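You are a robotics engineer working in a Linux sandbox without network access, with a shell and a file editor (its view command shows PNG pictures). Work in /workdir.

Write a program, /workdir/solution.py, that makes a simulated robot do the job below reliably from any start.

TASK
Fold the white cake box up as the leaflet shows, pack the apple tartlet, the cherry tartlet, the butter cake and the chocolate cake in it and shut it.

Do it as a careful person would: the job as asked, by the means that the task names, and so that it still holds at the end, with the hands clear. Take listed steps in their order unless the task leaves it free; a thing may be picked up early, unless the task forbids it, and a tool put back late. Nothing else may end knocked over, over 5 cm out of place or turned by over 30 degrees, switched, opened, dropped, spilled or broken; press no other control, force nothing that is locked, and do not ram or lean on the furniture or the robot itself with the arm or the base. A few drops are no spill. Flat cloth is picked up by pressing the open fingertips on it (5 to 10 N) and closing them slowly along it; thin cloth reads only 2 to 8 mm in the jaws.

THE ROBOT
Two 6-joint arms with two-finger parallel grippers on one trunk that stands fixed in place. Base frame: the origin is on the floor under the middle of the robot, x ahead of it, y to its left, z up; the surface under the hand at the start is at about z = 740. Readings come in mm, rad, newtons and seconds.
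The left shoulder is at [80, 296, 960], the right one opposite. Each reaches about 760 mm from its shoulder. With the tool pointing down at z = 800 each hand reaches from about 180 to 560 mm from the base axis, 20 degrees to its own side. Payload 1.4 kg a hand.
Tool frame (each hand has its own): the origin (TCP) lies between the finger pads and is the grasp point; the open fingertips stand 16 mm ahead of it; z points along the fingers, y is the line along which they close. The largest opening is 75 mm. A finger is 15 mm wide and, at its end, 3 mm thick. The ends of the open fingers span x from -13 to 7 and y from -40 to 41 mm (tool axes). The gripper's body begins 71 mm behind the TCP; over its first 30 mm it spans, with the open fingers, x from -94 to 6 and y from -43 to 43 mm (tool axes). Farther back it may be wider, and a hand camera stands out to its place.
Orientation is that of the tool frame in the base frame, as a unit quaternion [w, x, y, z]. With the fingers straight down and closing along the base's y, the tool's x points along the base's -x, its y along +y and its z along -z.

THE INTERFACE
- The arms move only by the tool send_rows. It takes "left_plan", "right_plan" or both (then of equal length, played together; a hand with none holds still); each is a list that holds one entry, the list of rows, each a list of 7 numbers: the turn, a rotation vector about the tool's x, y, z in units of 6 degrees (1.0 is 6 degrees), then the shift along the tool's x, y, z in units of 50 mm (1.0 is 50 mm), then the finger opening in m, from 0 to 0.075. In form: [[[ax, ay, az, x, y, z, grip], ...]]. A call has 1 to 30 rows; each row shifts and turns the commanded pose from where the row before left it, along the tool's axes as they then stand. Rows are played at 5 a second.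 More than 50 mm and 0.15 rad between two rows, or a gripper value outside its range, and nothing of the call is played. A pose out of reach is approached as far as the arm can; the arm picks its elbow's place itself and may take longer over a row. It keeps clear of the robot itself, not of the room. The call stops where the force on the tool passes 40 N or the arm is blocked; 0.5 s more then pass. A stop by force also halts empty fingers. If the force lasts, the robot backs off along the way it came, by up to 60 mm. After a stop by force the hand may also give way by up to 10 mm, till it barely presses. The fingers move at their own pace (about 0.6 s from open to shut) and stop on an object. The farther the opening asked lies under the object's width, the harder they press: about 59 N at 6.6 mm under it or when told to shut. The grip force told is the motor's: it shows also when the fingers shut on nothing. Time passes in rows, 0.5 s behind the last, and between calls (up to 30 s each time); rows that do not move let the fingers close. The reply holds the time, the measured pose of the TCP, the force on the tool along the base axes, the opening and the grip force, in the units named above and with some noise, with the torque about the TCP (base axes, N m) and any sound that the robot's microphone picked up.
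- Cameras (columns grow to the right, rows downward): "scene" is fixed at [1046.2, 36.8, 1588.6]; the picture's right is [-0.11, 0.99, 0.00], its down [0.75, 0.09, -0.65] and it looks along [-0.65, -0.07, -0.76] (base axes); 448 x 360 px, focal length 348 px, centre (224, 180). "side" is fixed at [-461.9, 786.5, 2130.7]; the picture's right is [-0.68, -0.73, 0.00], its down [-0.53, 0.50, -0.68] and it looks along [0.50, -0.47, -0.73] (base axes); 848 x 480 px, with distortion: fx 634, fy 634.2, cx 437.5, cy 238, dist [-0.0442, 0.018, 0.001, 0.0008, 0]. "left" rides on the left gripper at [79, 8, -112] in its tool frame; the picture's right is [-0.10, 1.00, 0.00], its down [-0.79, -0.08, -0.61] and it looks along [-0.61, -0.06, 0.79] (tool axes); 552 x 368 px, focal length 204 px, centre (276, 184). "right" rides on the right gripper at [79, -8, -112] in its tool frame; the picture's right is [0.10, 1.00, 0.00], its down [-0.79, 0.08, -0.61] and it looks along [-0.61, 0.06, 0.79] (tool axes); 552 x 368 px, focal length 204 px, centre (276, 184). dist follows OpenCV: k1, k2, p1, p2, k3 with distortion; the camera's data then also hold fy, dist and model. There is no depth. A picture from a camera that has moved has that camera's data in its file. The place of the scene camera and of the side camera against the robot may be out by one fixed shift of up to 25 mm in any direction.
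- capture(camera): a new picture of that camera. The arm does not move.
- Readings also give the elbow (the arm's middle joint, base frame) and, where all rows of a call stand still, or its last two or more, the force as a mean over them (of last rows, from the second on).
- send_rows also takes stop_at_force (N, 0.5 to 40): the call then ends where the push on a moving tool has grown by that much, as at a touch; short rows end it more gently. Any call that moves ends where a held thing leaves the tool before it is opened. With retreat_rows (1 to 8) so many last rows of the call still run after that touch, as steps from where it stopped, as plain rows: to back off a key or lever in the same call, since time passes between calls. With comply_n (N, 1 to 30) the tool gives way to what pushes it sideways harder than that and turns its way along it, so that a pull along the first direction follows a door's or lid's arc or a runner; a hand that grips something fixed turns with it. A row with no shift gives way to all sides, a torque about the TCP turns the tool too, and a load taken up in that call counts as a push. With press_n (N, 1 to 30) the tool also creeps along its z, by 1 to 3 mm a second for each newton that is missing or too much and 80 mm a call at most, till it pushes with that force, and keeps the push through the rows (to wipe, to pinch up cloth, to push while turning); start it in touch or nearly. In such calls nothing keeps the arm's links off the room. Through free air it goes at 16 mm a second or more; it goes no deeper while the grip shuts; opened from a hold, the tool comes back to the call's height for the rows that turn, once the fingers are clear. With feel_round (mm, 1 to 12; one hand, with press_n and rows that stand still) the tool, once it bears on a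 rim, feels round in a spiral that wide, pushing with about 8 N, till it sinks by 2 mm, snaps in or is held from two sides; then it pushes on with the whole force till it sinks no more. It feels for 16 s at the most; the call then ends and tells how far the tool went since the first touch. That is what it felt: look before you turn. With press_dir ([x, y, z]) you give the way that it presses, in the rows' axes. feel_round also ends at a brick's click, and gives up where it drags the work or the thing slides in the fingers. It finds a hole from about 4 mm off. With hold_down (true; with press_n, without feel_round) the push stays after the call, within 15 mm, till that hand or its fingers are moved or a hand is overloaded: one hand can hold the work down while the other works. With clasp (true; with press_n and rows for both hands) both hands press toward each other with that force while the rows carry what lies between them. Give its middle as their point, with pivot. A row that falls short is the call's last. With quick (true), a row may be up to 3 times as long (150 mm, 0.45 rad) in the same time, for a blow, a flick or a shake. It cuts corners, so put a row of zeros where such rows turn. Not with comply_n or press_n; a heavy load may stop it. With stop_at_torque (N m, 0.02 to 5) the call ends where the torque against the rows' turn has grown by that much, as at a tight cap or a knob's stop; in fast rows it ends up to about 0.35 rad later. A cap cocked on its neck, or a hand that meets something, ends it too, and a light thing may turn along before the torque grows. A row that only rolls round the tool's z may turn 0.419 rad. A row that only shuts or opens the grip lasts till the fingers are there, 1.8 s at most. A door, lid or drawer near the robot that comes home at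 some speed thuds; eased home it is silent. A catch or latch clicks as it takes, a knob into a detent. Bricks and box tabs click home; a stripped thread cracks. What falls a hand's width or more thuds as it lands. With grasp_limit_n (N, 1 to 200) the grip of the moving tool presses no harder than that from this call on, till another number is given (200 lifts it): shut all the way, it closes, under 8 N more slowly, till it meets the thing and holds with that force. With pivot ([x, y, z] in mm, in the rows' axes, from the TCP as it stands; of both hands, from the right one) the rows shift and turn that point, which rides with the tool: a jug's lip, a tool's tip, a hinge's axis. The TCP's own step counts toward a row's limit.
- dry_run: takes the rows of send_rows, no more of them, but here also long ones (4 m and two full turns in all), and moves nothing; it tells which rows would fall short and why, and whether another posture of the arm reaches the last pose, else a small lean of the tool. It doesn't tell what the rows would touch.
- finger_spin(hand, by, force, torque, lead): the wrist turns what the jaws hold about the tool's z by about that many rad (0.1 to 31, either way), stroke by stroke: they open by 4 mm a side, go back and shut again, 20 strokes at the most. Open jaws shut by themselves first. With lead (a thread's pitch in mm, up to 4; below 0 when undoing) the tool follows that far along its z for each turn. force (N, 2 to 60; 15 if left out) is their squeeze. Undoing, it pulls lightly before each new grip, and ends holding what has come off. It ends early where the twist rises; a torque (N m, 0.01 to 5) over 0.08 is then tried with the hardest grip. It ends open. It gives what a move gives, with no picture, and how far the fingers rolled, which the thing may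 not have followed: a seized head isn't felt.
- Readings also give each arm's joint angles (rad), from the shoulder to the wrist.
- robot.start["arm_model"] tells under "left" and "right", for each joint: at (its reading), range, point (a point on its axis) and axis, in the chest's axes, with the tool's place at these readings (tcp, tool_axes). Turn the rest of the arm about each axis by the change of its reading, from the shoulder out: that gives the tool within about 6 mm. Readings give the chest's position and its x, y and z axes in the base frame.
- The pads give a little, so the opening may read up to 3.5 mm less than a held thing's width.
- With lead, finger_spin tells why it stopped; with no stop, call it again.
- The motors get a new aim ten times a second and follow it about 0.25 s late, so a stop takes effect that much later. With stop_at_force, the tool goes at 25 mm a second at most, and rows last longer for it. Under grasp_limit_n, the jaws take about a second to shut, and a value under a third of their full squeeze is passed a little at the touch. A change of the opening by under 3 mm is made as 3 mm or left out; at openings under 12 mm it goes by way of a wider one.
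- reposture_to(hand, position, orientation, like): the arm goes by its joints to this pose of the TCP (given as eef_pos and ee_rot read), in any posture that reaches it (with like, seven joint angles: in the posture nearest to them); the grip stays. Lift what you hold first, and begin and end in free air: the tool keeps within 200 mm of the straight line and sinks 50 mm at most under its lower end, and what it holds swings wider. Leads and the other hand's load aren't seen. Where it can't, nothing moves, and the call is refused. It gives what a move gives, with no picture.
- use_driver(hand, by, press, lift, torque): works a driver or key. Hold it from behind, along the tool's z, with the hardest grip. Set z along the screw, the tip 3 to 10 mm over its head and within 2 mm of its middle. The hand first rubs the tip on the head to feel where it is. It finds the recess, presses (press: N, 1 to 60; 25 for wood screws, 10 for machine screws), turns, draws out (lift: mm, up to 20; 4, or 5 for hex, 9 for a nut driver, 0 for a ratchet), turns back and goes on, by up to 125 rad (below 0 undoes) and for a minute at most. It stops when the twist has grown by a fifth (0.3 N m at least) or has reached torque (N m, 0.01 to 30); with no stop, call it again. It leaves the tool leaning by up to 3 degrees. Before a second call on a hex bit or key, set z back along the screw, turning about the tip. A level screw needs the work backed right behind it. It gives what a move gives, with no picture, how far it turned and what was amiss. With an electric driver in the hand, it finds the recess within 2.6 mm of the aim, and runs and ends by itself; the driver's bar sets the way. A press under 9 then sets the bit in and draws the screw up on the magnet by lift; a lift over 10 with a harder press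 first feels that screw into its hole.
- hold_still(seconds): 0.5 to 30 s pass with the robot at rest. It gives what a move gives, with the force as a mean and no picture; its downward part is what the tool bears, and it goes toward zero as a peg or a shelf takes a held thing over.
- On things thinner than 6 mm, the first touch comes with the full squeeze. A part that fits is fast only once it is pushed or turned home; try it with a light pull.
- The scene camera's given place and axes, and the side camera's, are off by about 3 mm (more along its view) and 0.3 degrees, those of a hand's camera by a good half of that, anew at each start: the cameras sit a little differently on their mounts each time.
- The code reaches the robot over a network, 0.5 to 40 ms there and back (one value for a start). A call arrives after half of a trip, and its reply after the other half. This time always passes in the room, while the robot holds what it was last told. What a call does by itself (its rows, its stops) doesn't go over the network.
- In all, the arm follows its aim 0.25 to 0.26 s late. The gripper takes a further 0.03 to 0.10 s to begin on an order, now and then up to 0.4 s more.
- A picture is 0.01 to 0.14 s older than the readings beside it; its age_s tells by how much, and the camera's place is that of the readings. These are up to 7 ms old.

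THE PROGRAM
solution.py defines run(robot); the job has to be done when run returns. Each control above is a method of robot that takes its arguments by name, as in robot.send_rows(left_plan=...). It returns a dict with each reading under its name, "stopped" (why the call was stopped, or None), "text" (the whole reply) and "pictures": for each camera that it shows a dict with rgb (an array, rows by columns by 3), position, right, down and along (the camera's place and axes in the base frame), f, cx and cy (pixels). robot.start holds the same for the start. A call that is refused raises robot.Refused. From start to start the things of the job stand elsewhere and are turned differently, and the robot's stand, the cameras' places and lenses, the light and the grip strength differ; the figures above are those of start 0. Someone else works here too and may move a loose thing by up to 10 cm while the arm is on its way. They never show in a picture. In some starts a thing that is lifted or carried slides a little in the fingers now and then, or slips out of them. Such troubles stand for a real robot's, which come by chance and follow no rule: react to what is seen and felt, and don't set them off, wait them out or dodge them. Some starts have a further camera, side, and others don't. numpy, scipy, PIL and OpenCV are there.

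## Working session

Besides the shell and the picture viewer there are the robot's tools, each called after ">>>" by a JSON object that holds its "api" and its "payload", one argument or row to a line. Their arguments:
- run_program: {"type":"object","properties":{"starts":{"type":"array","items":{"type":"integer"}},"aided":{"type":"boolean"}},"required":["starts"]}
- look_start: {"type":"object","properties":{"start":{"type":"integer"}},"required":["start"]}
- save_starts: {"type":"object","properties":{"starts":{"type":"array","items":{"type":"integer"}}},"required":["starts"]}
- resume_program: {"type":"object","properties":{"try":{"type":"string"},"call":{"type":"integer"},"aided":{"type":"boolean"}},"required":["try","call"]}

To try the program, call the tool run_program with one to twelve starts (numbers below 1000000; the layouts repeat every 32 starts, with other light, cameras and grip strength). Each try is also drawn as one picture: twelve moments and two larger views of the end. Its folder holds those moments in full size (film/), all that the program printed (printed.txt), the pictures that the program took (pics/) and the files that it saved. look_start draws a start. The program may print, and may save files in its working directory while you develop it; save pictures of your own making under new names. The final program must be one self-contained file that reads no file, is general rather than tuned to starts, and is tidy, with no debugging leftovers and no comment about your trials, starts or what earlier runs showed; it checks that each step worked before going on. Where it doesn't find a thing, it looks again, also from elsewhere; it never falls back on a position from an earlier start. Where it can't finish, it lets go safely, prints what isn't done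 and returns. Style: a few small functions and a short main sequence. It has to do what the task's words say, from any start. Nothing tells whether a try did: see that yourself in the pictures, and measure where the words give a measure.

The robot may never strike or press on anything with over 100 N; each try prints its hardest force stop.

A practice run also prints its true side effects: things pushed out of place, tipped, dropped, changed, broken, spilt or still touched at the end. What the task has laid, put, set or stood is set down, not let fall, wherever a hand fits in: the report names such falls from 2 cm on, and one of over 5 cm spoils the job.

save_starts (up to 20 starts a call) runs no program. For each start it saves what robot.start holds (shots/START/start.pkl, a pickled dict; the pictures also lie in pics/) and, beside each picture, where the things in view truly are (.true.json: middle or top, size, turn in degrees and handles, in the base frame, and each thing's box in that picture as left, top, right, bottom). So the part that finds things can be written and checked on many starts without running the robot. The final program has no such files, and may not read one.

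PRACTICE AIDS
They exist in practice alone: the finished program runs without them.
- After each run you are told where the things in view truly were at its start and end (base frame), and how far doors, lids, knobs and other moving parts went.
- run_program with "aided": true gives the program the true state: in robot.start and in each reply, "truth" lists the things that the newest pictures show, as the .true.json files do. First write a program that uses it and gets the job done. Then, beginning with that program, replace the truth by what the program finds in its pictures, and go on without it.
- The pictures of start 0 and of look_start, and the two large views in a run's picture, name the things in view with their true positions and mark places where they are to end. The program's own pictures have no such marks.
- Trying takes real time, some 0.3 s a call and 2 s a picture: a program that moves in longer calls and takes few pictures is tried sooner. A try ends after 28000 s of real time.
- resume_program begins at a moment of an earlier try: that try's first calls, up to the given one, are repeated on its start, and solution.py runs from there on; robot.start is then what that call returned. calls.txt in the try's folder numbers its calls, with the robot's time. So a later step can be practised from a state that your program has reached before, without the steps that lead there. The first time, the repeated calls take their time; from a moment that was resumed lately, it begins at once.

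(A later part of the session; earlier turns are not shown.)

>>> {"api": "run_program", "payload": {
  "starts": [2116,2251,2406,2442,2478,2511,2546,2583,2619,2654,2658,2697],
  "aided": true
}}

```text
start 2116: the program ran to its end; ended at 1450 s after 697 calls; force stops 0; side effects: none; picture: runs/083_start2116/film.png
truly, at the start (base frame, mm): white cake box middle [468.0, 69.0, 741.0], turned 95.0 degrees; apple tartlet middle [266.0, 327.0, 757.0], turned -82.0 degrees; white cake box inside top [467.0, 69.0, 743.0], turned 95.0 degrees; cherry tartlet middle [351.0, 339.0, 757.0], turned -42.0 degrees; butter cake middle [337.0, -260.0, 757.0], turned -126.0 degrees; chocolate cake middle [299.0, -338.0, 757.0], turned -86.0 degrees; white cake box left lid wing middle [285.0, -48.0, 741.0], turned to 0.0 degrees (shut 90.0, open 0.0); white cake box left back ear middle [382.0, -49.0, 741.0], turned to 0.0 degrees (shut 90.0, open 0.0); white cake box right lid wing middle [267.0, 151.0, 741.0], turned to 0.0 degrees (shut 90.0, open 0.0); white cake box right back ear middle [362.0, 170.0, 741.0], turned to 0.0 degrees (shut 90.0, open 0.0); white cake box lid middle [279.0, 52.0, 741.0], turned to 0.0 degrees (shut 90.0, open 0.0); white cake box back wall middle [371.0, 60.0, 741.0], turned to -0.0 degrees (shut 90.0, open 0.0); cake board middle [318.0, -299.0, 744.0], turned 154.0 degrees; white cake box left side middle [478.0, -40.0, 741.0], turned to 0.0 degrees (shut 90.0, open 0.0); white cake box lid flap middle [191.0, 44.0, 741.0], turned to 0.0 degrees (shut 90.0, open 0.0); white cake box right side middle [458.0, 179.0, 741.0], turned to 0.0 degrees (shut 90.0, open 0.0)
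truly, at the end (base frame, mm): white cake box middle [444.0, -4.0, 741.0], turned 0.0 degrees; apple tartlet middle [413.0, 27.0, 752.0], turned -149.0 degrees; white cake box inside top [444.0, -2.0, 743.0], turned 0.0 degrees; cherry tartlet middle [408.0, -35.0, 752.0], turned 33.0 degrees; chocolate cake middle [477.0, -34.0, 752.0], turned 45.0 degrees; tartlet board middle [308.0, 333.0, 744.0], turned -82.0 degrees; cake board middle [318.0, -299.0, 744.0], turned 154.0 degrees; white cake box left front ear middle [387.0, -74.0, 765.0], turned to 89.6 degrees (shut 90.0, open 0.0); white cake box left back ear middle [385.0, 67.0, 765.0], turned to 89.9 degrees (shut 90.0, open 0.0); white cake box wall top middle [444.0, -75.0, 789.0], turned to 90.0 degrees (shut 90.0, open 0.0); white cake box front wall middle [444.0, -78.0, 765.0], turned to 89.4 degrees (shut 90.0, open 0.0); white cake box back wall middle [445.0, 71.0, 765.0], turned to 87.7 degrees (shut 90.0, open 0.0); white cake box inner wall middle [444.0, -71.0, 765.0], turned to 89.9 degrees (shut 90.0, open 0.0); white cake box lid flap middle [444.0, -67.0, 767.0], turned to 85.4 degrees (shut 90.0, open 0.0); white cake box left lid wing middle [363.0, 1.0, 769.0], turned to 92.6 degrees (shut 90.0, open 0.0); white cake box left side middle [358.0, -3.0, 765.0], turned to 90.6 degrees (shut 90.0, open 0.0)
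truly, parts that move: white cake box left lid wing turns from 90 (shut) to 0 (open) degrees: 0 at the start, 0 to 157.4 on the way, 92.6 at the end; white cake box left back ear turns from 90 (shut) to 0 (open) degrees: 0 at the start, -72.7 to 155.1 on the way, 89.9 at the end; white cake box right lid wing turns from 90 (shut) to 0 (open) degrees: 0 at the start, 0 to 161.5 on the way, 95.2 at the end; white cake box right back ear turns from 90 (shut) to 0 (open) degrees: 0 at the start, -18.4 to 155.2 on the way, 89.4 at the end; white cake box lid turns from 90 (shut) to 0 (open) degrees: 0 at the start, -0.2 to 93.5 on the way, 93.5 at the end; white cake box back wall turns from 90 (shut) to 0 (open) degrees: -0 at the start, -4.6 to 90.6 on the way, 87.7 at the end; white cake box left side turns from 90 (shut) to 0 (open) degrees: 0 at the start, 0 to 159 on the way, 90.6 at the end; white cake box lid flap turns from 90 (shut) to 0 (open) degrees: 0 at the start, -4.6 to 122.5 on the way, 85.4 at the end

start 2251: the program ran to its end; ended at 1666 s after 811 calls; force stops 0; side effects: none; picture: runs/083_start2251/film.png
truly, at the start (base frame, mm): white cake box middle [449.0, 70.0, 741.0], turned -97.0 degrees; apple tartlet middle [460.0, 279.0, 757.0], turned -61.0 degrees; white cake box inside top [451.0, 69.0, 743.0], turned -97.0 degrees; cherry tartlet middle [536.0, 320.0, 757.0], turned -21.0 degrees; butter cake middle [456.0, -280.0, 757.0], turned 106.0 degrees; chocolate cake middle [418.0, -203.0, 757.0], turned 146.0 degrees; white cake box right front ear middle [337.0, -28.0, 741.0], turned to -0.0 degrees (shut 90.0, open 0.0); white cake box inner wall middle [299.0, 87.0, 741.0], turned to 0.0 degrees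 (shut 90.0, open 0.0); white cake box right side middle [436.0, -40.0, 741.0], turned to 0.0 degrees (shut 90.0, open 0.0); white cake box wall top middle [325.0, 84.0, 741.0], turned to -0.0 degrees (shut 90.0, open 0.0); white cake box front wall middle [352.0, 81.0, 741.0], turned to -0.0 degrees (shut 90.0, open 0.0); cake board middle [437.0, -242.0, 744.0], turned 26.0 degrees; tartlet board middle [498.0, 300.0, 744.0], turned -61.0 degrees; white cake box right back ear middle [533.0, -51.0, 741.0], turned to 0.0 degrees (shut 90.0, open 0.0); white cake box left front ear middle [362.0, 190.0, 741.0], turned to -0.0 degrees (shut 90.0, open 0.0); white cake box back wall middle [546.0, 58.0, 741.0], turned to -0.0 degrees (shut 90.0, open 0.0)
truly, at the end (base frame, mm): white cake box middle [468.0, -1.0, 741.0], turned 0.0 degrees; apple tartlet middle [430.0, -25.0, 752.0], turned -33.0 degrees; cherry tartlet middle [500.0, 33.0, 752.0], turned 24.0 degrees; butter cake middle [428.0, 33.0, 752.0], turned -111.0 degrees; chocolate cake middle [502.0, -32.0, 752.0], turned -169.0 degrees; cake board middle [437.0, -242.0, 744.0], turned 26.0 degrees; tartlet board middle [498.0, 300.0, 744.0], turned -61.0 degrees; white cake box left front ear middle [412.0, -72.0, 765.0], turned to 89.6 degrees (shut 90.0, open 0.0); white cake box left back ear middle [408.0, 70.0, 765.0], turned to 89.4 degrees (shut 90.0, open 0.0); white cake box wall top middle [469.0, -72.0, 789.0], turned to 89.4 degrees (shut 90.0, open 0.0); white cake box front wall middle [469.0, -75.0, 765.0], turned to 89.4 degrees (shut 90.0, open 0.0); white cake box back wall middle [468.0, 75.0, 765.0], turned to 87.4 degrees (shut 90.0, open 0.0); white cake box inner wall middle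 [469.0, -68.0, 765.0], turned to 90.3 degrees (shut 90.0, open 0.0); white cake box lid flap middle [469.0, -64.0, 767.0], turned to 85.5 degrees (shut 90.0, open 0.0); white cake box left side middle [382.0, -1.0, 765.0], turned to 89.9 degrees (shut 90.0, open 0.0); white cake box left lid wing middle [386.0, 3.0, 769.0], turned to 89.2 degrees (shut 90.0, open 0.0)
truly, parts that move: white cake box right front ear turns from 90 (shut) to 0 (open) degrees: -0 at the start, -31.7 to 150.4 on the way, 89.6 at the end; white cake box inner wall turns from 90 (shut) to 0 (open) degrees: 0 at the start, 0 to 110.3 on the way, 90.3 at the end; white cake box right side turns from 90 (shut) to 0 (open) degrees: 0 at the start, 0 to 147.6 on the way, 89.9 at the end; white cake box wall top turns from 90 (shut) to 0 (open) degrees: -0 at the start, -0.2 to 97.9 on the way, 89.4 at the end; white cake box front wall turns from 90 (shut) to 0 (open) degrees: -0 at the start, -3.2 to 90.7 on the way, 89.4 at the end; white cake box right back ear turns from 90 (shut) to 0 (open) degrees: 0 at the start, -31.6 to 151.6 on the way, 89.4 at the end; white cake box left front ear turns from 90 (shut) to 0 (open) degrees: -0 at the start, -7.9 to 153.7 on the way, 89.6 at the end; white cake box back wall turns from 90 (shut) to 0 (open) degrees: -0 at the start, -1.4 to 90.5 on the way, 87.4 at the end
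Letting go and looking again: the box is not as expected

start 2406: the program ran to its end; ended at 1370 s after 658 calls; force stops 0; side effects: none; picture: runs/083_start2406/film.png
truly, at the start (base frame, mm): white cake box middle [405.0, -21.0, 741.0], turned -102.0 degrees; apple tartlet middle [394.0, 322.0, 757.0], turned -24.0 degrees; white cake box inside top [407.0, -21.0, 743.0], turned -102.0 degrees; cherry tartlet middle [429.0, 401.0, 757.0], turned 16.0 degrees; butter cake middle [332.0, -402.0, 757.0], turned 2.0 degrees; chocolate cake middle [416.0, -385.0, 757.0], turned 42.0 degrees; white cake box left front ear middle [331.0, 108.0, 741.0], turned to -0.0 degrees (shut 90.0, open 0.0); white cake box right side middle [381.0, -129.0, 741.0], turned to 0.0 degrees (shut 90.0, open 0.0); white cake box right front ear middle [284.0, -107.0, 741.0], turned to -0.0 degrees (shut 90.0, open 0.0); white cake box left side middle [429.0, 87.0, 741.0], turned to 0.0 degrees (shut 90.0, open 0.0); white cake box wall top middle [283.0, 6.0, 741.0], turned to -0.0 degrees (shut 90.0, open 0.0); white cake box inner wall middle [258.0, 12.0, 741.0], turned to 0.0 degrees (shut 90.0, open 0.0); white cake box right back ear middle [476.0, -149.0, 741.0], turned to 0.0 degrees (shut 90.0, open 0.0); white cake box front wall middle [310.0, 0.0, 741.0], turned to -0.0 degrees (shut 90.0, open 0.0); cake board middle [374.0, -393.0, 744.0], turned -78.0 degrees; white cake box back wall middle [501.0, -42.0, 741.0], turned to -0.0 degrees (shut 90.0, open 0.0)
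truly, at the end (base frame, mm): white cake box middle [454.0, -6.0, 741.0], turned 0.0 degrees; apple tartlet middle [417.0, -33.0, 752.0], turned -19.0 degrees; white cake box inside top [454.0, -4.0, 743.0], turned 0.0 degrees; cherry tartlet middle [487.0, 23.0, 752.0], turned 51.0 degrees; butter cake middle [417.0, 29.0, 752.0], turned 132.0 degrees; chocolate cake middle [487.0, -33.0, 752.0], turned 118.0 degrees; cake board middle [374.0, -393.0, 744.0], turned -78.0 degrees; tartlet board middle [412.0, 362.0, 744.0], turned -24.0 degrees; white cake box left front ear middle [396.0, -76.0, 765.0], turned to 89.6 degrees (shut 90.0, open 0.0); white cake box left back ear middle [394.0, 66.0, 765.0], turned to 89.4 degrees (shut 90.0, open 0.0); white cake box wall top middle [453.0, -77.0, 789.0], turned to 90.2 degrees (shut 90.0, open 0.0); white cake box back wall middle [454.0, 69.0, 765.0], turned to 87.4 degrees (shut 90.0, open 0.0); white cake box front wall middle [453.0, -80.0, 765.0], turned to 89.4 degrees (shut 90.0, open 0.0); white cake box inner wall middle [453.0, -73.0, 765.0], turned to 90.3 degrees (shut 90.0, open 0.0); white cake box lid flap middle [453.0, -69.0, 767.0], turned to 84.5 degrees (shut 90.0, open 0.0); white cake box left lid wing middle [372.0, -1.0, 769.0], turned to 90.3 degrees (shut 90.0, open 0.0)
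truly, parts that move: white cake box left front ear turns from 90 (shut) to 0 (open) degrees: -0 at the start, -17.9 to 155.9 on the way, 89.6 at the end; white cake box right side turns from 90 (shut) to 0 (open) degrees: 0 at the start, 0 to 141.8 on the way, 89.8 at the end; white cake box right front ear turns from 90 (shut) to 0 (open) degrees: -0 at the start, -15.4 to 154.9 on the way, 89.6 at the end; white cake box left side turns from 90 (shut) to 0 (open) degrees: 0 at the start, 0 to 142.6 on the way, 89.4 at the end; white cake box wall top turns from 90 (shut) to 0 (open) degrees: -0 at the start, -0.1 to 98.5 on the way, 90.2 at the end; white cake box inner wall turns from 90 (shut) to 0 (open) degrees: 0 at the start, -0.1 to 110.5 on the way, 90.3 at the end; white cake box right back ear turns from 90 (shut) to 0 (open) degrees: 0 at the start, -15.3 to 151.2 on the way, 89.4 at the end; white cake box front wall turns from 90 (shut) to 0 (open) degrees: -0 at the start, -0.4 to 92.1 on the way, 89.4 at the end

start 2442: the program ran to its end; ended at 1585 s after 758 calls; force stops 0; side effects: none; picture: runs/083_start2442/film.png
truly, at the start (base frame, mm): white cake box middle [391.0, 61.0, 741.0], turned -112.0 degrees; apple tartlet middle [317.0, 340.0, 757.0], turned -79.0 degrees; white cake box inside top [392.0, 60.0, 743.0], turned -112.0 degrees; cherry tartlet middle [401.0, 357.0, 757.0], turned -39.0 degrees; butter cake middle [327.0, -239.0, 757.0], turned -57.0 degrees; chocolate cake middle [385.0, -303.0, 757.0], turned -17.0 degrees; white cake box wall top middle [276.0, 108.0, 741.0], turned to -0.0 degrees (shut 90.0, open 0.0); white cake box front wall middle [300.0, 98.0, 741.0], turned to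 -0.0 degrees (shut 90.0, open 0.0); white cake box inner wall middle [251.0, 118.0, 741.0], turned to 0.0 degrees (shut 90.0, open 0.0); white cake box left front ear middle [340.0, 201.0, 741.0], turned to -0.0 degrees (shut 90.0, open 0.0); white cake box right front ear middle [257.0, -3.0, 741.0], turned to -0.0 degrees (shut 90.0, open 0.0); white cake box right side middle [349.0, -41.0, 741.0], turned to 0.0 degrees (shut 90.0, open 0.0); white cake box left side middle [433.0, 163.0, 741.0], turned to 0.0 degrees (shut 90.0, open 0.0); white cake box right back ear middle [439.0, -78.0, 741.0], turned to 0.0 degrees (shut 90.0, open 0.0); tartlet board middle [359.0, 348.0, 744.0], turned -79.0 degrees; white cake box back wall middle [481.0, 24.0, 741.0], turned to -0.0 degrees (shut 90.0, open 0.0)
truly, at the end (base frame, mm): white cake box middle [461.0, 9.0, 741.0], turned 0.0 degrees; apple tartlet middle [424.0, 43.0, 752.0], turned -116.0 degrees; cherry tartlet middle [424.0, -17.0, 752.0], turned 36.0 degrees; butter cake middle [496.0, 42.0, 752.0], turned -27.0 degrees; chocolate cake middle [495.0, -20.0, 752.0], turned 13.0 degrees; tartlet board middle [359.0, 348.0, 744.0], turned -79.0 degrees; cake board middle [356.0, -271.0, 744.0], turned -137.0 degrees; white cake box left back ear middle [400.0, 80.0, 765.0], turned to 89.4 degrees (shut 90.0, open 0.0); white cake box left front ear middle [404.0, -62.0, 765.0], turned to 89.6 degrees (shut 90.0, open 0.0); white cake box back wall middle [461.0, 85.0, 765.0], turned to 87.6 degrees (shut 90.0, open 0.0); white cake box wall top middle [461.0, -62.0, 789.0], turned to 89.3 degrees (shut 90.0, open 0.0); white cake box front wall middle [461.0, -65.0, 765.0], turned to 89.4 degrees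 (shut 90.0, open 0.0); white cake box inner wall middle [461.0, -58.0, 765.0], turned to 90.2 degrees (shut 90.0, open 0.0); white cake box lid flap middle [461.0, -54.0, 767.0], turned to 86.0 degrees (shut 90.0, open 0.0); leaflet middle [697.0, -362.0, 873.0], turned -100.0 degrees; white cake box left lid wing middle [380.0, 13.0, 769.0], turned to 92.1 degrees (shut 90.0, open 0.0)
truly, parts that move: white cake box wall top turns from 90 (shut) to 0 (open) degrees: -0 at the start, -0.2 to 97.7 on the way, 89.3 at the end; white cake box front wall turns from 90 (shut) to 0 (open) degrees: -0 at the start, -0.3 to 90.8 on the way, 89.4 at the end; white cake box inner wall turns from 90 (shut) to 0 (open) degrees: 0 at the start, 0 to 108.8 on the way, 90.2 at the end; white cake box left front ear turns from 90 (shut) to 0 (open) degrees: -0 at the start, -12.7 to 155.6 on the way, 89.6 at the end; white cake box right front ear turns from 90 (shut) to 0 (open) degrees: -0 at the start, -26.1 to 155.9 on the way, 89.6 at the end; white cake box right side turns from 90 (shut) to 0 (open) degrees: 0 at the start, 0 to 145.5 on the way, 90 at the end; white cake box left side turns from 90 (shut) to 0 (open) degrees: 0 at the start, 0 to 140.6 on the way, 89.3 at the end; white cake box right back ear turns from 90 (shut) to 0 (open) degrees: 0 at the start, -26.1 to 155.9 on the way, 89.4 at the end
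Letting go and looking again: an arm was stopped

start 2478: the program ran to its end; ended at 1474 s after 675 calls; force stops 0; side effects: none; picture: runs/083_start2478/film.png
truly, at the start (base frame, mm): white cake box middle [416.0, 178.0, 741.0], turned -73.0 degrees; apple tartlet middle [404.0, 394.0, 757.0], turned 62.0 degrees; white cake box inside top [418.0, 179.0, 743.0], turned -73.0 degrees; cherry tartlet middle [328.0, 434.0, 757.0], turned 102.0 degrees; butter cake middle [415.0, -206.0, 757.0], turned 65.0 degrees; chocolate cake middle [437.0, -123.0, 757.0], turned 105.0 degrees; white cake box right front ear middle [354.0, 44.0, 741.0], turned to -0.0 degrees (shut 90.0, open 0.0); white cake box left front ear middle [288.0, 254.0, 741.0], turned to -0.0 degrees (shut 90.0, open 0.0); white cake box left side middle [383.0, 284.0, 741.0], turned to 0.0 degrees (shut 90.0, open 0.0); white cake box front wall middle [323.0, 149.0, 741.0], turned to -0.0 degrees (shut 90.0, open 0.0); white cake box inner wall middle [272.0, 133.0, 741.0], turned to 0.0 degrees (shut 90.0, open 0.0); white cake box wall top middle [297.0, 141.0, 741.0], turned to -0.0 degrees (shut 90.0, open 0.0); cake board middle [426.0, -164.0, 744.0], turned -15.0 degrees; white cake box right side middle [449.0, 73.0, 741.0], turned to 0.0 degrees (shut 90.0, open 0.0); tartlet board middle [366.0, 414.0, 744.0], turned 62.0 degrees; white cake box left back ear middle [476.0, 312.0, 741.0], turned to 0.0 degrees (shut 90.0, open 0.0)
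truly, at the end (base frame, mm): white cake box middle [373.0, 51.0, 741.0], turned -178.0 degrees; apple tartlet middle [407.0, 28.0, 752.0], turned -30.0 degrees; white cake box inside top [373.0, 50.0, 743.0], turned -178.0 degrees; cherry tartlet middle [335.0, 82.0, 752.0], turned -9.0 degrees; butter cake middle [337.0, 21.0, 752.0], turned -28.0 degrees; chocolate cake middle [404.0, 86.0, 752.0], turned 50.0 degrees; tartlet board middle [366.0, 414.0, 744.0], turned 62.0 degrees; cake board middle [426.0, -164.0, 744.0], turned -15.0 degrees; white cake box right front ear middle [313.0, 120.0, 765.0], turned to 89.6 degrees (shut 90.0, open 0.0); white cake box wall top middle [370.0, 122.0, 789.0], turned to 89.4 degrees (shut 90.0, open 0.0); white cake box front wall middle [370.0, 126.0, 765.0], turned to 89.4 degrees (shut 90.0, open 0.0); white cake box inner wall middle [370.0, 119.0, 765.0], turned to 91.0 degrees (shut 90.0, open 0.0); white cake box lid flap middle [371.0, 115.0, 767.0], turned to 84.6 degrees (shut 90.0, open 0.0); white cake box left front ear middle [428.0, 124.0, 765.0], turned to 89.6 degrees (shut 90.0, open 0.0); white cake box right side middle [286.0, 48.0, 765.0], turned to 89.7 degrees (shut 90.0, open 0.0); white cake box right lid wing middle [293.0, 44.0, 769.0], turned to 94.9 degrees (shut 90.0, open 0.0)
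truly, parts that move: white cake box right front ear turns from 90 (shut) to 0 (open) degrees: -0 at the start, -21.3 to 156.4 on the way, 89.6 at the end; white cake box left front ear turns from 90 (shut) to 0 (open) degrees: -0 at the start, -13.9 to 154.4 on the way, 89.6 at the end; white cake box left side turns from 90 (shut) to 0 (open) degrees: 0 at the start, 0 to 141.1 on the way, 89.6 at the end; white cake box front wall turns from 90 (shut) to 0 (open) degrees: -0 at the start, -0.8 to 92.2 on the way, 89.4 at the end; white cake box inner wall turns from 90 (shut) to 0 (open) degrees: 0 at the start, 0 to 108.6 on the way, 91 at the end; white cake box wall top turns from 90 (shut) to 0 (open) degrees: -0 at the start, -0 to 96.2 on the way, 89.4 at the end; white cake box right side turns from 90 (shut) to 0 (open) degrees: 0 at the start, 0 to 143.8 on the way, 89.7 at the end; white cake box left back ear turns from 90 (shut) to 0 (open) degrees: 0 at the start, -13.8 to 156.9 on the way, 89.4 at the end
Letting go and looking again: an arm was stopped

start 2511: the program ran to its end; ended at 1586 s after 725 calls; force stops 0; side effects: none; picture: runs/083_start2511/film.png
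truly, at the start (base frame, mm): white cake box middle [325.0, 109.0, 741.0], turned -98.0 degrees; apple tartlet middle [424.0, 459.0, 757.0], turned 160.0 degrees; white cake box inside top [327.0, 109.0, 743.0], turned -98.0 degrees; cherry tartlet middle [394.0, 379.0, 757.0], turned -160.0 degrees; butter cake middle [312.0, -136.0, 757.0], turned -11.0 degrees; chocolate cake middle [398.0, -138.0, 757.0], turned 29.0 degrees; white cake box right side middle [310.0, 0.0, 741.0], turned to 0.0 degrees (shut 90.0, open 0.0); white cake box right front ear middle [211.0, 14.0, 741.0], turned to -0.0 degrees (shut 90.0, open 0.0); white cake box front wall middle [228.0, 123.0, 741.0], turned to -0.0 degrees (shut 90.0, open 0.0); white cake box right back ear middle [406.0, -14.0, 741.0], turned to 0.0 degrees (shut 90.0, open 0.0); white cake box wall top middle [202.0, 126.0, 741.0], turned to -0.0 degrees (shut 90.0, open 0.0); white cake box inner wall middle [176.0, 130.0, 741.0], turned to 0.0 degrees (shut 90.0, open 0.0); cake board middle [355.0, -137.0, 744.0], turned -91.0 degrees; tartlet board middle [409.0, 419.0, 744.0], turned 160.0 degrees; white cake box back wall middle [422.0, 95.0, 741.0], turned to -0.0 degrees (shut 90.0, open 0.0); white cake box left side middle [341.0, 218.0, 741.0], turned to 0.0 degrees (shut 90.0, open 0.0)
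truly, at the end (base frame, mm): white cake box middle [411.0, 16.0, 741.0], turned -20.0 degrees; white cake box inside top [412.0, 18.0, 743.0], turned -20.0 degrees; butter cake middle [460.0, 36.0, 752.0], turned -33.0 degrees; chocolate cake middle [437.0, -17.0, 752.0], turned 55.0 degrees; tartlet board middle [409.0, 419.0, 744.0], turned 160.0 degrees; cake board middle [355.0, -137.0, 744.0], turned -91.0 degrees; white cake box left back ear middle [379.0, 103.0, 765.0], turned to 89.4 degrees (shut 90.0, open 0.0); white cake box left lid wing middle [335.0, 48.0, 770.0], turned to 89.8 degrees (shut 90.0, open 0.0); white cake box back wall middle [437.0, 87.0, 765.0], turned to 87.5 degrees (shut 90.0, open 0.0); white cake box wall top middle [387.0, -51.0, 789.0], turned to 89.2 degrees (shut 90.0, open 0.0); white cake box left side middle [330.0, 46.0, 765.0], turned to 89.3 degrees (shut 90.0, open 0.0); white cake box front wall middle [386.0, -54.0, 765.0], turned to 89.4 degrees (shut 90.0, open 0.0); white cake box inner wall middle [388.0, -47.0, 765.0], turned to 90.1 degrees (shut 90.0, open 0.0); white cake box right front ear middle [440.0, -70.0, 765.0], turned to 89.6 degrees (shut 90.0, open 0.0); white cake box left front ear middle [333.0, -31.0, 765.0], turned to 89.6 degrees (shut 90.0, open 0.0); white cake box lid flap middle [389.0, -43.0, 767.0], turned to 86.2 degrees (shut 90.0, open 0.0)
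truly, parts that move: white cake box right side turns from 90 (shut) to 0 (open) degrees: 0 at the start, 0 to 146.8 on the way, 90.5 at the end; white cake box right front ear turns from 90 (shut) to 0 (open) degrees: -0 at the start, -28.2 to 149.3 on the way, 89.6 at the end; white cake box front wall turns from 90 (shut) to 0 (open) degrees: -0 at the start, -0.3 to 90.7 on the way, 89.4 at the end; white cake box right back ear turns from 90 (shut) to 0 (open) degrees: 0 at the start, -28.2 to 151.4 on the way, 89.4 at the end; white cake box wall top turns from 90 (shut) to 0 (open) degrees: -0 at the start, -0 to 97.8 on the way, 89.2 at the end; white cake box inner wall turns from 90 (shut) to 0 (open) degrees: 0 at the start, 0 to 109.1 on the way, 90.1 at the end; white cake box back wall turns from 90 (shut) to 0 (open) degrees: -0 at the start, -1.2 to 90.5 on the way, 87.5 at the end; white cake box left side turns from 90 (shut) to 0 (open) degrees: 0 at the start, 0 to 142.8 on the way, 89.3 at the end
Letting go and looking again: missed the right front ear

start 2546: the program ran to its end; ended at 1499 s after 692 calls; force stops 0; side effects: none; picture: runs/083_start2546/film.png
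truly, at the start (base frame, mm): white cake box middle [338.0, 122.0, 741.0], turned -99.0 degrees; apple tartlet middle [317.0, 435.0, 757.0], turned -167.0 degrees; white cake box inside top [340.0, 122.0, 743.0], turned -99.0 degrees; cherry tartlet middle [337.0, 352.0, 757.0], turned -127.0 degrees; butter cake middle [373.0, -150.0, 757.0], turned -115.0 degrees; chocolate cake middle [351.0, -233.0, 757.0], turned -75.0 degrees; white cake box right side middle [320.0, 13.0, 741.0], turned to 0.0 degrees (shut 90.0, open 0.0); white cake box right front ear middle [222.0, 30.0, 741.0], turned to -0.0 degrees (shut 90.0, open 0.0); white cake box right back ear middle [416.0, -2.0, 741.0], turned to 0.0 degrees (shut 90.0, open 0.0); white cake box left side middle [356.0, 231.0, 741.0], turned to 0.0 degrees (shut 90.0, open 0.0); tartlet board middle [327.0, 394.0, 744.0], turned -167.0 degrees; white cake box left front ear middle [258.0, 247.0, 741.0], turned to -0.0 degrees (shut 90.0, open 0.0); cake board middle [362.0, -191.0, 744.0], turned 165.0 degrees; white cake box front wall middle [242.0, 138.0, 741.0], turned to -0.0 degrees (shut 90.0, open 0.0); white cake box left back ear middle [452.0, 214.0, 741.0], turned to 0.0 degrees (shut 90.0, open 0.0); white cake box wall top middle [215.0, 143.0, 741.0], turned to -0.0 degrees (shut 90.0, open 0.0)
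truly, at the end (base frame, mm): white cake box middle [409.0, -7.0, 741.0], turned 0.0 degrees; white cake box inside top [409.0, -6.0, 743.0], turned 0.0 degrees; butter cake middle [373.0, 28.0, 752.0], turned -28.0 degrees; chocolate cake middle [444.0, -39.0, 752.0], turned -28.0 degrees; tartlet board middle [327.0, 393.0, 744.0], turned -167.0 degrees; cake board middle [362.0, -191.0, 744.0], turned 165.0 degrees; white cake box left front ear middle [351.0, -78.0, 765.0], turned to 89.6 degrees (shut 90.0, open 0.0); white cake box wall top middle [408.0, -78.0, 789.0], turned to 87.1 degrees (shut 90.0, open 0.0); white cake box front wall middle [408.0, -82.0, 765.0], turned to 89.4 degrees (shut 90.0, open 0.0); white cake box inner wall middle [408.0, -75.0, 766.0], turned to 92.0 degrees (shut 90.0, open 0.0); white cake box lid flap middle [408.0, -70.0, 767.0], turned to 86.2 degrees (shut 90.0, open 0.0); white cake box left back ear middle [349.0, 64.0, 765.0], turned to 89.5 degrees (shut 90.0, open 0.0); white cake box right front ear middle [466.0, -79.0, 765.0], turned to 89.6 degrees (shut 90.0, open 0.0); white cake box back wall middle [410.0, 68.0, 765.0], turned to 87.4 degrees (shut 90.0, open 0.0); white cake box left side middle [322.0, -7.0, 765.0], turned to 90.0 degrees (shut 90.0, open 0.0); white cake box left lid wing middle [327.0, -2.0, 770.0], turned to 88.8 degrees (shut 90.0, open 0.0)
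truly, parts that move: white cake box right side turns from 90 (shut) to 0 (open) degrees: 0 at the start, 0 to 141.7 on the way, 89.7 at the end; white cake box right front ear turns from 90 (shut) to 0 (open) degrees: -0 at the start, -15.1 to 156.1 on the way, 89.6 at the end; white cake box right back ear turns from 90 (shut) to 0 (open) degrees: 0 at the start, -15 to 154.9 on the way, 89.4 at the end; white cake box left side turns from 90 (shut) to 0 (open) degrees: 0 at the start, 0 to 139.3 on the way, 90 at the end; white cake box left front ear turns from 90 (shut) to 0 (open) degrees: -0 at the start, -10.1 to 155.6 on the way, 89.6 at the end; white cake box front wall turns from 90 (shut) to 0 (open) degrees: -0 at the start, -0.1 to 91.7 on the way, 89.4 at the end; white cake box left back ear turns from 90 (shut) to 0 (open) degrees: 0 at the start, -10.1 to 156.3 on the way, 89.5 at the end; white cake box wall top turns from 90 (shut) to 0 (open) degrees: -0 at the start, -0.2 to 92.6 on the way, 87.1 at the end

start 2583: the program ran to its end; ended at 1460 s after 686 calls; force stops 0; side effects: none; picture: runs/083_start2583/film.png
truly, at the start (base frame, mm): white cake box middle [490.0, 160.0, 741.0], turned -43.0 degrees; apple tartlet middle [432.0, 404.0, 757.0], turned -39.0 degrees; white cake box inside top [491.0, 162.0, 743.0], turned -43.0 degrees; cherry tartlet middle [486.0, 471.0, 757.0], turned 1.0 degrees; butter cake middle [512.0, -252.0, 757.0], turned -158.0 degrees; chocolate cake middle [439.0, -298.0, 757.0], turned -118.0 degrees; white cake box left front ear middle [341.0, 163.0, 741.0], turned to -0.0 degrees (shut 90.0, open 0.0); white cake box left side middle [409.0, 236.0, 741.0], turned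 to 0.0 degrees (shut 90.0, open 0.0); white cake box left back ear middle [476.0, 307.0, 741.0], turned to 0.0 degrees (shut 90.0, open 0.0); white cake box front wall middle [423.0, 89.0, 741.0], turned to -0.0 degrees (shut 90.0, open 0.0); white cake box wall top middle [404.0, 70.0, 741.0], turned to -0.0 degrees (shut 90.0, open 0.0); white cake box inner wall middle [386.0, 50.0, 741.0], turned to 0.0 degrees (shut 90.0, open 0.0); white cake box back wall middle [556.0, 232.0, 741.0], turned to -0.0 degrees (shut 90.0, open 0.0); tartlet board middle [459.0, 438.0, 744.0], turned -39.0 degrees; white cake box left lid wing middle [549.0, 370.0, 741.0], turned to 0.0 degrees (shut 90.0, open 0.0); white cake box right front ear middle [501.0, 12.0, 741.0], turned to -0.0 degrees (shut 90.0, open 0.0)
truly, at the end (base frame, mm): white cake box middle [461.0, -5.0, 741.0], turned -4.0 degrees; apple tartlet middle [420.0, -33.0, 752.0], turned -19.0 degrees; white cake box inside top [461.0, -4.0, 743.0], turned -4.0 degrees; cherry tartlet middle [491.0, 21.0, 752.0], turned 26.0 degrees; butter cake middle [421.0, 30.0, 752.0], turned -51.0 degrees; tartlet board middle [459.0, 438.0, 744.0], turned -39.0 degrees; cake board middle [476.0, -275.0, 744.0], turned 122.0 degrees; white cake box left front ear middle [398.0, -72.0, 765.0], turned to 89.6 degrees (shut 90.0, open 0.0); white cake box wall top middle [455.0, -76.0, 788.0], turned to 91.9 degrees (shut 90.0, open 0.0); white cake box back wall middle [466.0, 70.0, 765.0], turned to 87.4 degrees (shut 90.0, open 0.0); white cake box front wall middle [455.0, -79.0, 765.0], turned to 89.4 degrees (shut 90.0, open 0.0); white cake box inner wall middle [456.0, -73.0, 765.0], turned to 88.6 degrees (shut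 90.0, open 0.0); white cake box lid flap middle [456.0, -68.0, 766.0], turned to 84.1 degrees (shut 90.0, open 0.0); white cake box left lid wing middle [379.0, 5.0, 769.0], turned to 90.1 degrees (shut 90.0, open 0.0); white cake box left side middle [374.0, 1.0, 765.0], turned to 89.9 degrees (shut 90.0, open 0.0); white cake box right front ear middle [513.0, -80.0, 765.0], turned to 89.6 degrees (shut 90.0, open 0.0)
truly, parts that move: white cake box left front ear turns from 90 (shut) to 0 (open) degrees: -0 at the start, -18.4 to 155.2 on the way, 89.6 at the end; white cake box left side turns from 90 (shut) to 0 (open) degrees: 0 at the start, -0.1 to 142.7 on the way, 89.9 at the end; white cake box left back ear turns from 90 (shut) to 0 (open) degrees: 0 at the start, -18.4 to 156 on the way, 89.4 at the end; white cake box front wall turns from 90 (shut) to 0 (open) degrees: -0 at the start, -0.8 to 90.8 on the way, 89.4 at the end; white cake box wall top turns from 90 (shut) to 0 (open) degrees: -0 at the start, -0.2 to 97.9 on the way, 91.9 at the end; white cake box inner wall turns from 90 (shut) to 0 (open) degrees: 0 at the start, 0 to 108.6 on the way, 88.6 at the end; white cake box back wall turns from 90 (shut) to 0 (open) degrees: -0 at the start, -6 to 90.6 on the way, 87.4 at the end; white cake box left lid wing turns from 90 (shut) to 0 (open) degrees: 0 at the start, 0 to 154.5 on the way, 90.1 at the end

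start 2619: the program ran to its end; ended at 1393 s after 673 calls; force stops 0; side effects: none; picture: runs/083_start2619/film.png
truly, at the start (base frame, mm): white cake box middle [346.0, -85.0, 741.0], turned -90.0 degrees; apple tartlet middle [360.0, 201.0, 757.0], turned 99.0 degrees; white cake box inside top [348.0, -85.0, 743.0], turned -90.0 degrees; cherry tartlet middle [275.0, 187.0, 757.0], turned 139.0 degrees; butter cake middle [285.0, -301.0, 757.0], turned -19.0 degrees; chocolate cake middle [370.0, -314.0, 757.0], turned 21.0 degrees; white cake box left side middle [347.0, 25.0, 741.0], turned to 0.0 degrees (shut 90.0, open 0.0); cake board middle [327.0, -308.0, 744.0], turned -99.0 degrees; white cake box right side middle [345.0, -195.0, 741.0], turned to 0.0 degrees (shut 90.0, open 0.0); white cake box left front ear middle [247.0, 26.0, 741.0], turned to -0.0 degrees (shut 90.0, open 0.0); white cake box right front ear middle [246.0, -194.0, 741.0], turned to -0.0 degrees (shut 90.0, open 0.0); tartlet board middle [318.0, 194.0, 744.0], turned 99.0 degrees; white cake box left back ear middle [444.0, 24.0, 741.0], turned to 0.0 degrees (shut 90.0, open 0.0); white cake box right back ear middle [443.0, -196.0, 741.0], turned to 0.0 degrees (shut 90.0, open 0.0); white cake box front wall middle [248.0, -84.0, 741.0], turned to -0.0 degrees (shut 90.0, open 0.0); white cake box wall top middle [222.0, -84.0, 741.0], turned to -0.0 degrees (shut 90.0, open 0.0)
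truly, at the end (base frame, mm): white cake box middle [443.0, 9.0, 741.0], turned 1.0 degrees; apple tartlet middle [406.0, 39.0, 752.0], turned 8.0 degrees; white cake box inside top [443.0, 11.0, 743.0], turned 1.0 degrees; cherry tartlet middle [407.0, -22.0, 752.0], turned 172.0 degrees; butter cake middle [480.0, 41.0, 752.0], turned 85.0 degrees; chocolate cake middle [479.0, -22.0, 752.0], turned 113.0 degrees; cake board middle [327.0, -308.0, 744.0], turned -99.0 degrees; tartlet board middle [318.0, 194.0, 744.0], turned 99.0 degrees; white cake box left back ear middle [382.0, 79.0, 765.0], turned to 89.4 degrees (shut 90.0, open 0.0); white cake box left front ear middle [386.0, -62.0, 765.0], turned to 89.6 degrees (shut 90.0, open 0.0); white cake box wall top middle [443.0, -62.0, 789.0], turned to 88.4 degrees (shut 90.0, open 0.0); white cake box back wall middle [442.0, 84.0, 765.0], turned to 87.4 degrees (shut 90.0, open 0.0); white cake box front wall middle [444.0, -65.0, 765.0], turned to 89.4 degrees (shut 90.0, open 0.0); white cake box inner wall middle [443.0, -59.0, 766.0], turned to 92.1 degrees (shut 90.0, open 0.0); white cake box lid flap middle [443.0, -54.0, 767.0], turned to 84.6 degrees (shut 90.0, open 0.0); white cake box left lid wing middle [362.0, 13.0, 769.0], turned to 92.7 degrees (shut 90.0, open 0.0)
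truly, parts that move: white cake box left side turns from 90 (shut) to 0 (open) degrees: 0 at the start, 0 to 142.4 on the way, 89.4 at the end; white cake box right side turns from 90 (shut) to 0 (open) degrees: 0 at the start, 0 to 142.6 on the way, 89.9 at the end; white cake box left front ear turns from 90 (shut) to 0 (open) degrees: -0 at the start, -17.6 to 149.7 on the way, 89.6 at the end; white cake box right front ear turns from 90 (shut) to 0 (open) degrees: -0 at the start, -17.9 to 155.2 on the way, 89.6 at the end; white cake box left back ear turns from 90 (shut) to 0 (open) degrees: 0 at the start, -17.6 to 156 on the way, 89.4 at the end; white cake box right back ear turns from 90 (shut) to 0 (open) degrees: 0 at the start, -17.9 to 156.1 on the way, 89.4 at the end; white cake box front wall turns from 90 (shut) to 0 (open) degrees: -0 at the start, -0.3 to 91.4 on the way, 89.4 at the end; white cake box wall top turns from 90 (shut) to 0 (open) degrees: -0 at the start, -0.2 to 97.9 on the way, 88.4 at the end

start 2654: the program ran to its end; ended at 1478 s after 705 calls; force stops 0; side effects: none; picture: runs/083_start2654/film.png
truly, at the start (base frame, mm): white cake box middle [414.0, 112.0, 741.0], turned -81.0 degrees; apple tartlet middle [442.0, 429.0, 757.0], turned 135.0 degrees; white cake box inside top [416.0, 112.0, 743.0], turned -81.0 degrees; cherry tartlet middle [382.0, 368.0, 757.0], turned 175.0 degrees; butter cake middle [428.0, -178.0, 757.0], turned 52.0 degrees; chocolate cake middle [468.0, -102.0, 757.0], turned 92.0 degrees; white cake box right front ear middle [333.0, -13.0, 741.0], turned to -0.0 degrees (shut 90.0, open 0.0); white cake box left front ear middle [298.0, 204.0, 741.0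], turned to -0.0 degrees (shut 90.0, open 0.0); white cake box inner wall middle [265.0, 87.0, 741.0], turned to 0.0 degrees (shut 90.0, open 0.0); white cake box wall top middle [291.0, 92.0, 741.0], turned to -0.0 degrees (shut 90.0, open 0.0); white cake box left side middle [397.0, 221.0, 741.0], turned to 0.0 degrees (shut 90.0, open 0.0); white cake box front wall middle [318.0, 96.0, 741.0], turned to -0.0 degrees (shut 90.0, open 0.0); white cake box right side middle [432.0, 3.0, 741.0], turned to 0.0 degrees (shut 90.0, open 0.0); tartlet board middle [412.0, 398.0, 744.0], turned 135.0 degrees; white cake box left back ear middle [493.0, 236.0, 741.0], turned to 0.0 degrees (shut 90.0, open 0.0); cake board middle [448.0, -140.0, 744.0], turned -28.0 degrees
truly, at the end (base frame, mm): white cake box middle [390.0, 69.0, 741.0], turned -2.0 degrees; apple tartlet middle [357.0, 99.0, 752.0], turned 74.0 degrees; white cake box inside top [390.0, 70.0, 743.0], turned -2.0 degrees; cherry tartlet middle [353.0, 41.0, 752.0], turned 68.0 degrees; butter cake middle [430.0, 99.0, 752.0], turned 61.0 degrees; chocolate cake middle [424.0, 38.0, 752.0], turned 150.0 degrees; tartlet board middle [412.0, 398.0, 744.0], turned 135.0 degrees; white cake box left back ear middle [332.0, 142.0, 765.0], turned to 89.4 degrees (shut 90.0, open 0.0); white cake box back wall middle [392.0, 144.0, 765.0], turned to 87.6 degrees (shut 90.0, open 0.0); white cake box right back ear middle [452.0, 137.0, 765.0], turned to 89.5 degrees (shut 90.0, open 0.0); white cake box left lid wing middle [307.0, 76.0, 769.0], turned to 88.8 degrees (shut 90.0, open 0.0); white cake box left side middle [303.0, 72.0, 765.0], turned to 89.3 degrees (shut 90.0, open 0.0); white cake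 box lid middle [390.0, 76.0, 787.0], turned to 93.4 degrees (shut 90.0, open 0.0); cake board middle [448.0, -140.0, 744.0], turned -28.0 degrees; white cake box right lid wing middle [471.0, 70.0, 769.0], turned to 92.6 degrees (shut 90.0, open 0.0); white cake box right side middle [476.0, 66.0, 765.0], turned to 90.2 degrees (shut 90.0, open 0.0)
truly, parts that move: white cake box right front ear turns from 90 (shut) to 0 (open) degrees: -0 at the start, -66.6 to 154.9 on the way, 89.6 at the end; white cake box left front ear turns from 90 (shut) to 0 (open) degrees: -0 at the start, -14.6 to 153.4 on the way, 89.6 at the end; white cake box inner wall turns from 90 (shut) to 0 (open) degrees: 0 at the start, 0 to 108.3 on the way, 90.2 at the end; white cake box wall top turns from 90 (shut) to 0 (open) degrees: -0 at the start, -0.1 to 97.9 on the way, 90.2 at the end; white cake box left side turns from 90 (shut) to 0 (open) degrees: 0 at the start, 0 to 141.5 on the way, 89.3 at the end; white cake box front wall turns from 90 (shut) to 0 (open) degrees: -0 at the start, -0.7 to 90.7 on the way, 89.4 at the end; white cake box right side turns from 90 (shut) to 0 (open) degrees: 0 at the start, 0 to 157.3 on the way, 90.2 at the end; white cake box left back ear turns from 90 (shut) to 0 (open) degrees: 0 at the start, -14.6 to 152.1 on the way, 89.4 at the end

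start 2658: the program ran to its end; ended at 1748 s after 795 calls; force stops 0; side effects: none; picture: runs/083_start2658/film.png
truly, at the start (base frame, mm): white cake box middle [473.0, 197.0, 741.0], turned -70.0 degrees; apple tartlet middle [453.0, 519.0, 757.0], turned -161.0 degrees; white cake box inside top [474.0, 198.0, 743.0], turned -70.0 degrees; cherry tartlet middle [481.0, 438.0, 757.0], turned -121.0 degrees; butter cake middle [591.0, -238.0, 757.0], turned 120.0 degrees; chocolate cake middle [536.0, -172.0, 757.0], turned 160.0 degrees; tartlet board middle [467.0, 478.0, 744.0], turned -161.0 degrees; cake board middle [563.0, -205.0, 744.0], turned 40.0 degrees; white cake box left front ear middle [341.0, 266.0, 741.0], turned to -0.0 degrees (shut 90.0, open 0.0); white cake box left side middle [434.0, 301.0, 741.0], turned to 0.0 degrees (shut 90.0, open 0.0)
truly, at the end (base frame, mm): white cake box middle [453.0, 0.0, 741.0], turned -1.0 degrees; apple tartlet middle [417.0, 35.0, 752.0], turned 112.0 degrees; white cake box inside top [453.0, 2.0, 743.0], turned -1.0 degrees; cherry tartlet middle [417.0, -25.0, 752.0], turned -56.0 degrees; butter cake middle [486.0, 30.0, 752.0], turned 175.0 degrees; chocolate cake middle [483.0, -31.0, 752.0], turned -123.0 degrees; tartlet board middle [467.0, 478.0, 744.0], turned -161.0 degrees; white cake box left back ear middle [394.0, 72.0, 765.0], turned to 89.4 degrees (shut 90.0, open 0.0); white cake box left front ear middle [394.0, -70.0, 765.0], turned to 89.6 degrees (shut 90.0, open 0.0); white cake box back wall middle [454.0, 75.0, 765.0], turned to 87.4 degrees (shut 90.0, open 0.0); white cake box wall top middle [451.0, -71.0, 789.0], turned to 88.9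 degrees (shut 90.0, open 0.0); cake board middle [564.0, -205.0, 744.0], turned 40.0 degrees; white cake box front wall middle [451.0, -74.0, 765.0], turned to 89.4 degrees (shut 90.0, open 0.0); white cake box inner wall middle [451.0, -68.0, 765.0], turned to 91.5 degrees (shut 90.0, open 0.0); white cake box lid flap middle [451.0, -63.0, 767.0], turned to 84.6 degrees (shut 90.0, open 0.0); white cake box left lid wing middle [372.0, 6.0, 769.0], turned to 93.8 degrees (shut 90.0, open 0.0)
truly, parts that move: white cake box left front ear turns from 90 (shut) to 0 (open) degrees: -0 at the start, -18.8 to 151.1 on the way, 89.6 at the end; white cake box left side turns from 90 (shut) to 0 (open) degrees: 0 at the start, -0.1 to 142.9 on the way, 89.4 at the end; white cake box right front ear turns from 90 (shut) to 0 (open) degrees: -0 at the start, -23.3 to 155.5 on the way, 89.6 at the end; white cake box inner wall turns from 90 (shut) to 0 (open) degrees: 0 at the start, 0 to 108.3 on the way, 91.5 at the end; white cake box wall top turns from 90 (shut) to 0 (open) degrees: -0 at the start, -0 to 97.6 on the way, 88.9 at the end; white cake box front wall turns from 90 (shut) to 0 (open) degrees: -0 at the start, -0.2 to 90.7 on the way, 89.4 at the end; white cake box left back ear turns from 90 (shut) to 0 (open) degrees: 0 at the start, -18.8 to 150.5 on the way, 89.4 at the end; white cake box back wall turns from 90 (shut) to 0 (open) degrees: -0 at the start, -6.1 to 90.5 on the way, 87.4 at the end
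Letting go and looking again: the box is not as expected
Letting go and looking again: the box is not as expected
Letting go and looking again: the box is not as expected
Letting go and looking again: the box is not as expected
Letting go and looking again: the box is not as expected
Letting go and looking again: the box is not as expected

start 2697: the program ran to its end; ended at 1703 s after 772 calls; force stops 0; side effects: none; picture: runs/083_start2697/film.png
truly, at the start (base frame, mm): white cake box middle [408.0, -30.0, 741.0], turned -46.0 degrees; apple tartlet middle [275.0, 255.0, 757.0], turned -10.0 degrees; white cake box inside top [409.0, -29.0, 743.0], turned -46.0 degrees; cherry tartlet middle [290.0, 340.0, 757.0], turned 30.0 degrees; butter cake middle [400.0, -293.0, 757.0], turned -162.0 degrees; chocolate cake middle [324.0, -334.0, 757.0], turned -122.0 degrees; white cake box left side middle [332.0, 49.0, 741.0], turned to 0.0 degrees (shut 90.0, open 0.0); white cake box right front ear middle [412.0, -179.0, 741.0], turned to -0.0 degrees (shut 90.0, open 0.0); white cake box inner wall middle [299.0, -135.0, 741.0], turned to 0.0 degrees (shut 90.0, open 0.0); white cake box wall top middle [318.0, -116.0, 741.0], turned to -0.0 degrees (shut 90.0, open 0.0); white cake box front wall middle [337.0, -98.0, 741.0], turned to -0.0 degrees (shut 90.0, open 0.0); white cake box left back ear middle [403.0, 116.0, 741.0], turned to 0.0 degrees (shut 90.0, open 0.0); white cake box left front ear middle [260.0, -20.0, 741.0], turned to -0.0 degrees (shut 90.0, open 0.0); cake board middle [362.0, -314.0, 744.0], turned 118.0 degrees; white cake box right side middle [484.0, -110.0, 741.0], turned to 0.0 degrees (shut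 90.0, open 0.0); white cake box back wall middle [479.0, 37.0, 741.0], turned to -0.0 degrees (shut 90.0, open 0.0)
truly, at the end (base frame, mm): white cake box middle [459.0, -2.0, 741.0], turned 0.0 degrees; apple tartlet middle [425.0, 32.0, 752.0], turned 19.0 degrees; white cake box inside top [459.0, 0.0, 743.0], turned 0.0 degrees; cherry tartlet middle [420.0, -21.0, 752.0], turned 59.0 degrees; butter cake middle [496.0, 29.0, 752.0], turned -119.0 degrees; chocolate cake middle [496.0, -32.0, 752.0], turned -56.0 degrees; tartlet board middle [283.0, 298.0, 744.0], turned -10.0 degrees; cake board middle [362.0, -313.0, 744.0], turned 118.0 degrees; white cake box left back ear middle [400.0, 70.0, 765.0], turned to 89.4 degrees (shut 90.0, open 0.0); white cake box left front ear middle [401.0, -72.0, 765.0], turned to 89.6 degrees (shut 90.0, open 0.0); white cake box wall top middle [459.0, -73.0, 789.0], turned to 89.5 degrees (shut 90.0, open 0.0); white cake box back wall middle [460.0, 73.0, 765.0], turned to 87.4 degrees (shut 90.0, open 0.0); white cake box front wall middle [459.0, -76.0, 765.0], turned to 89.4 degrees (shut 90.0, open 0.0); white cake box inner wall middle [459.0, -69.0, 765.0], turned to 91.0 degrees (shut 90.0, open 0.0); white cake box lid flap middle [459.0, -65.0, 767.0], turned to 84.7 degrees (shut 90.0, open 0.0); white cake box left lid wing middle [378.0, 3.0, 769.0], turned to 91.3 degrees (shut 90.0, open 0.0)
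truly, parts that move: white cake box left side turns from 90 (shut) to 0 (open) degrees: 0 at the start, 0 to 147.5 on the way, 89.4 at the end; white cake box right front ear turns from 90 (shut) to 0 (open) degrees: -0 at the start, -11.9 to 155.5 on the way, 89.6 at the end; white cake box inner wall turns from 90 (shut) to 0 (open) degrees: 0 at the start, 0 to 108.5 on the way, 91 at the end; white cake box wall top turns from 90 (shut) to 0 (open) degrees: -0 at the start, -0 to 97.6 on the way, 89.5 at the end; white cake box front wall turns from 90 (shut) to 0 (open) degrees: -0 at the start, -0 to 91 on the way, 89.4 at the end; white cake box left back ear turns from 90 (shut) to 0 (open) degrees: 0 at the start, -31.1 to 155.4 on the way, 89.4 at the end; white cake box left front ear turns from 90 (shut) to 0 (open) degrees: -0 at the start, -31.2 to 155.4 on the way, 89.6 at the end; white cake box right side turns from 90 (shut) to 0 (open) degrees: 0 at the start, 0 to 140.2 on the way, 90 at the end
Letting go and looking again: missed the left front ear
```

```bash
cd /workdir; tools/R 083; grep -h "^STOP\|^SHORT" runs/083_start{2442,2478}/log.txt | grep -v "left the tool" | cut -c1-200
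```

```text
2116 steps 20 moves 6 stops 0 short 0 [114 tuck right front ear: only 61.9] [197 tuck left front ear: only 61.9] [235 tuck left back ear: only 61.9] | 
2251 steps 22 moves 7 stops 0 short 0 [296 pry right wing: only 2.7] [326 pry right wing: only 4.4] [344 pry right wing: only 3.7] [432 bend left wing: the box is not as expected] [462 bend left wing: only 61.3] | Letting go and looking again: the box is not as expected .. Letting go and looking again: the box is not as expected
2406 steps 18 moves 6 stops 0 short 0 [180 tuck left back ear: only 61.9] | 
2442 steps 23 moves 6 stops 0 short 0 [061 bend right side: only 56.8] [143 tuck right front ear: only 61.9] [319 pry right wing: only 0.2] [348 pry right wing: only 1.0] [368 pry right wing: only 3.7] [541 pack cakes: an arm was stopped] | Letting go and looking again: an arm was stopped .. Letting go and looking again: an arm was stopped
2478 steps 18 moves 7 stops 0 short 2 [120 tuck right front ear: an arm was stopped] [157 tuck right back ear: only 61.9] | Letting go and looking again: an arm was stopped .. Letting go and looking again: an arm was stopped
2511 steps 19 moves 10 stops 0 short 0 [126 tuck right front ear: missed the right front ear] [219 tuck left back ear: only 61.9] | Letting go and looking again: missed the right front ear .. Letting go and looking again: missed the right front ear
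2546 steps 18 moves 7 stops 0 short 0 [328 pry right wing: only 4.8] | 
2583 steps 18 moves 5 stops 0 short 0 [077 bend right side: only 46.0] | 
2619 steps 18 moves 7 stops 0 short 1 [186 tuck left back ear: only 61.9] | 
2654 steps 19 moves 10 stops 0 short 0 [143 tuck right back ear: only 61.9] [335 pry right wing: only 1.9] | 
2658 steps 24 moves 7 stops 0 short 0 [023 pry right side: the box is not as expected] [148 tuck right front ear: the box is not as expected] [192 tuck right back ear: only 61.9] [443 bend left wing: the box is not as expected] [464 bend left wing: the box is not as expected] [483 bend left wing: the box is not as expected] [505 bend left wing: the box is not as expected] | Letting go and looking again: the box is not as expected .. Letting go and looking again: the box is not as expected
2697 steps 21 moves 9 stops 0 short 0 [024 pry right side: only 3.9] [088 bend right side: only 54.8] [239 tuck left front ear: missed the left front ear] [290 tuck left back ear: only 61.9] | Letting go and looking again: missed the left front ear .. Letting go and looking again: missed the left front ear
SHORT row 5 (row 5: the arm would meet the other arm; short by 14.0 mm
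SHORT row 1 (row 1: the arm would meet the other arm; short by 4.0 mm
```

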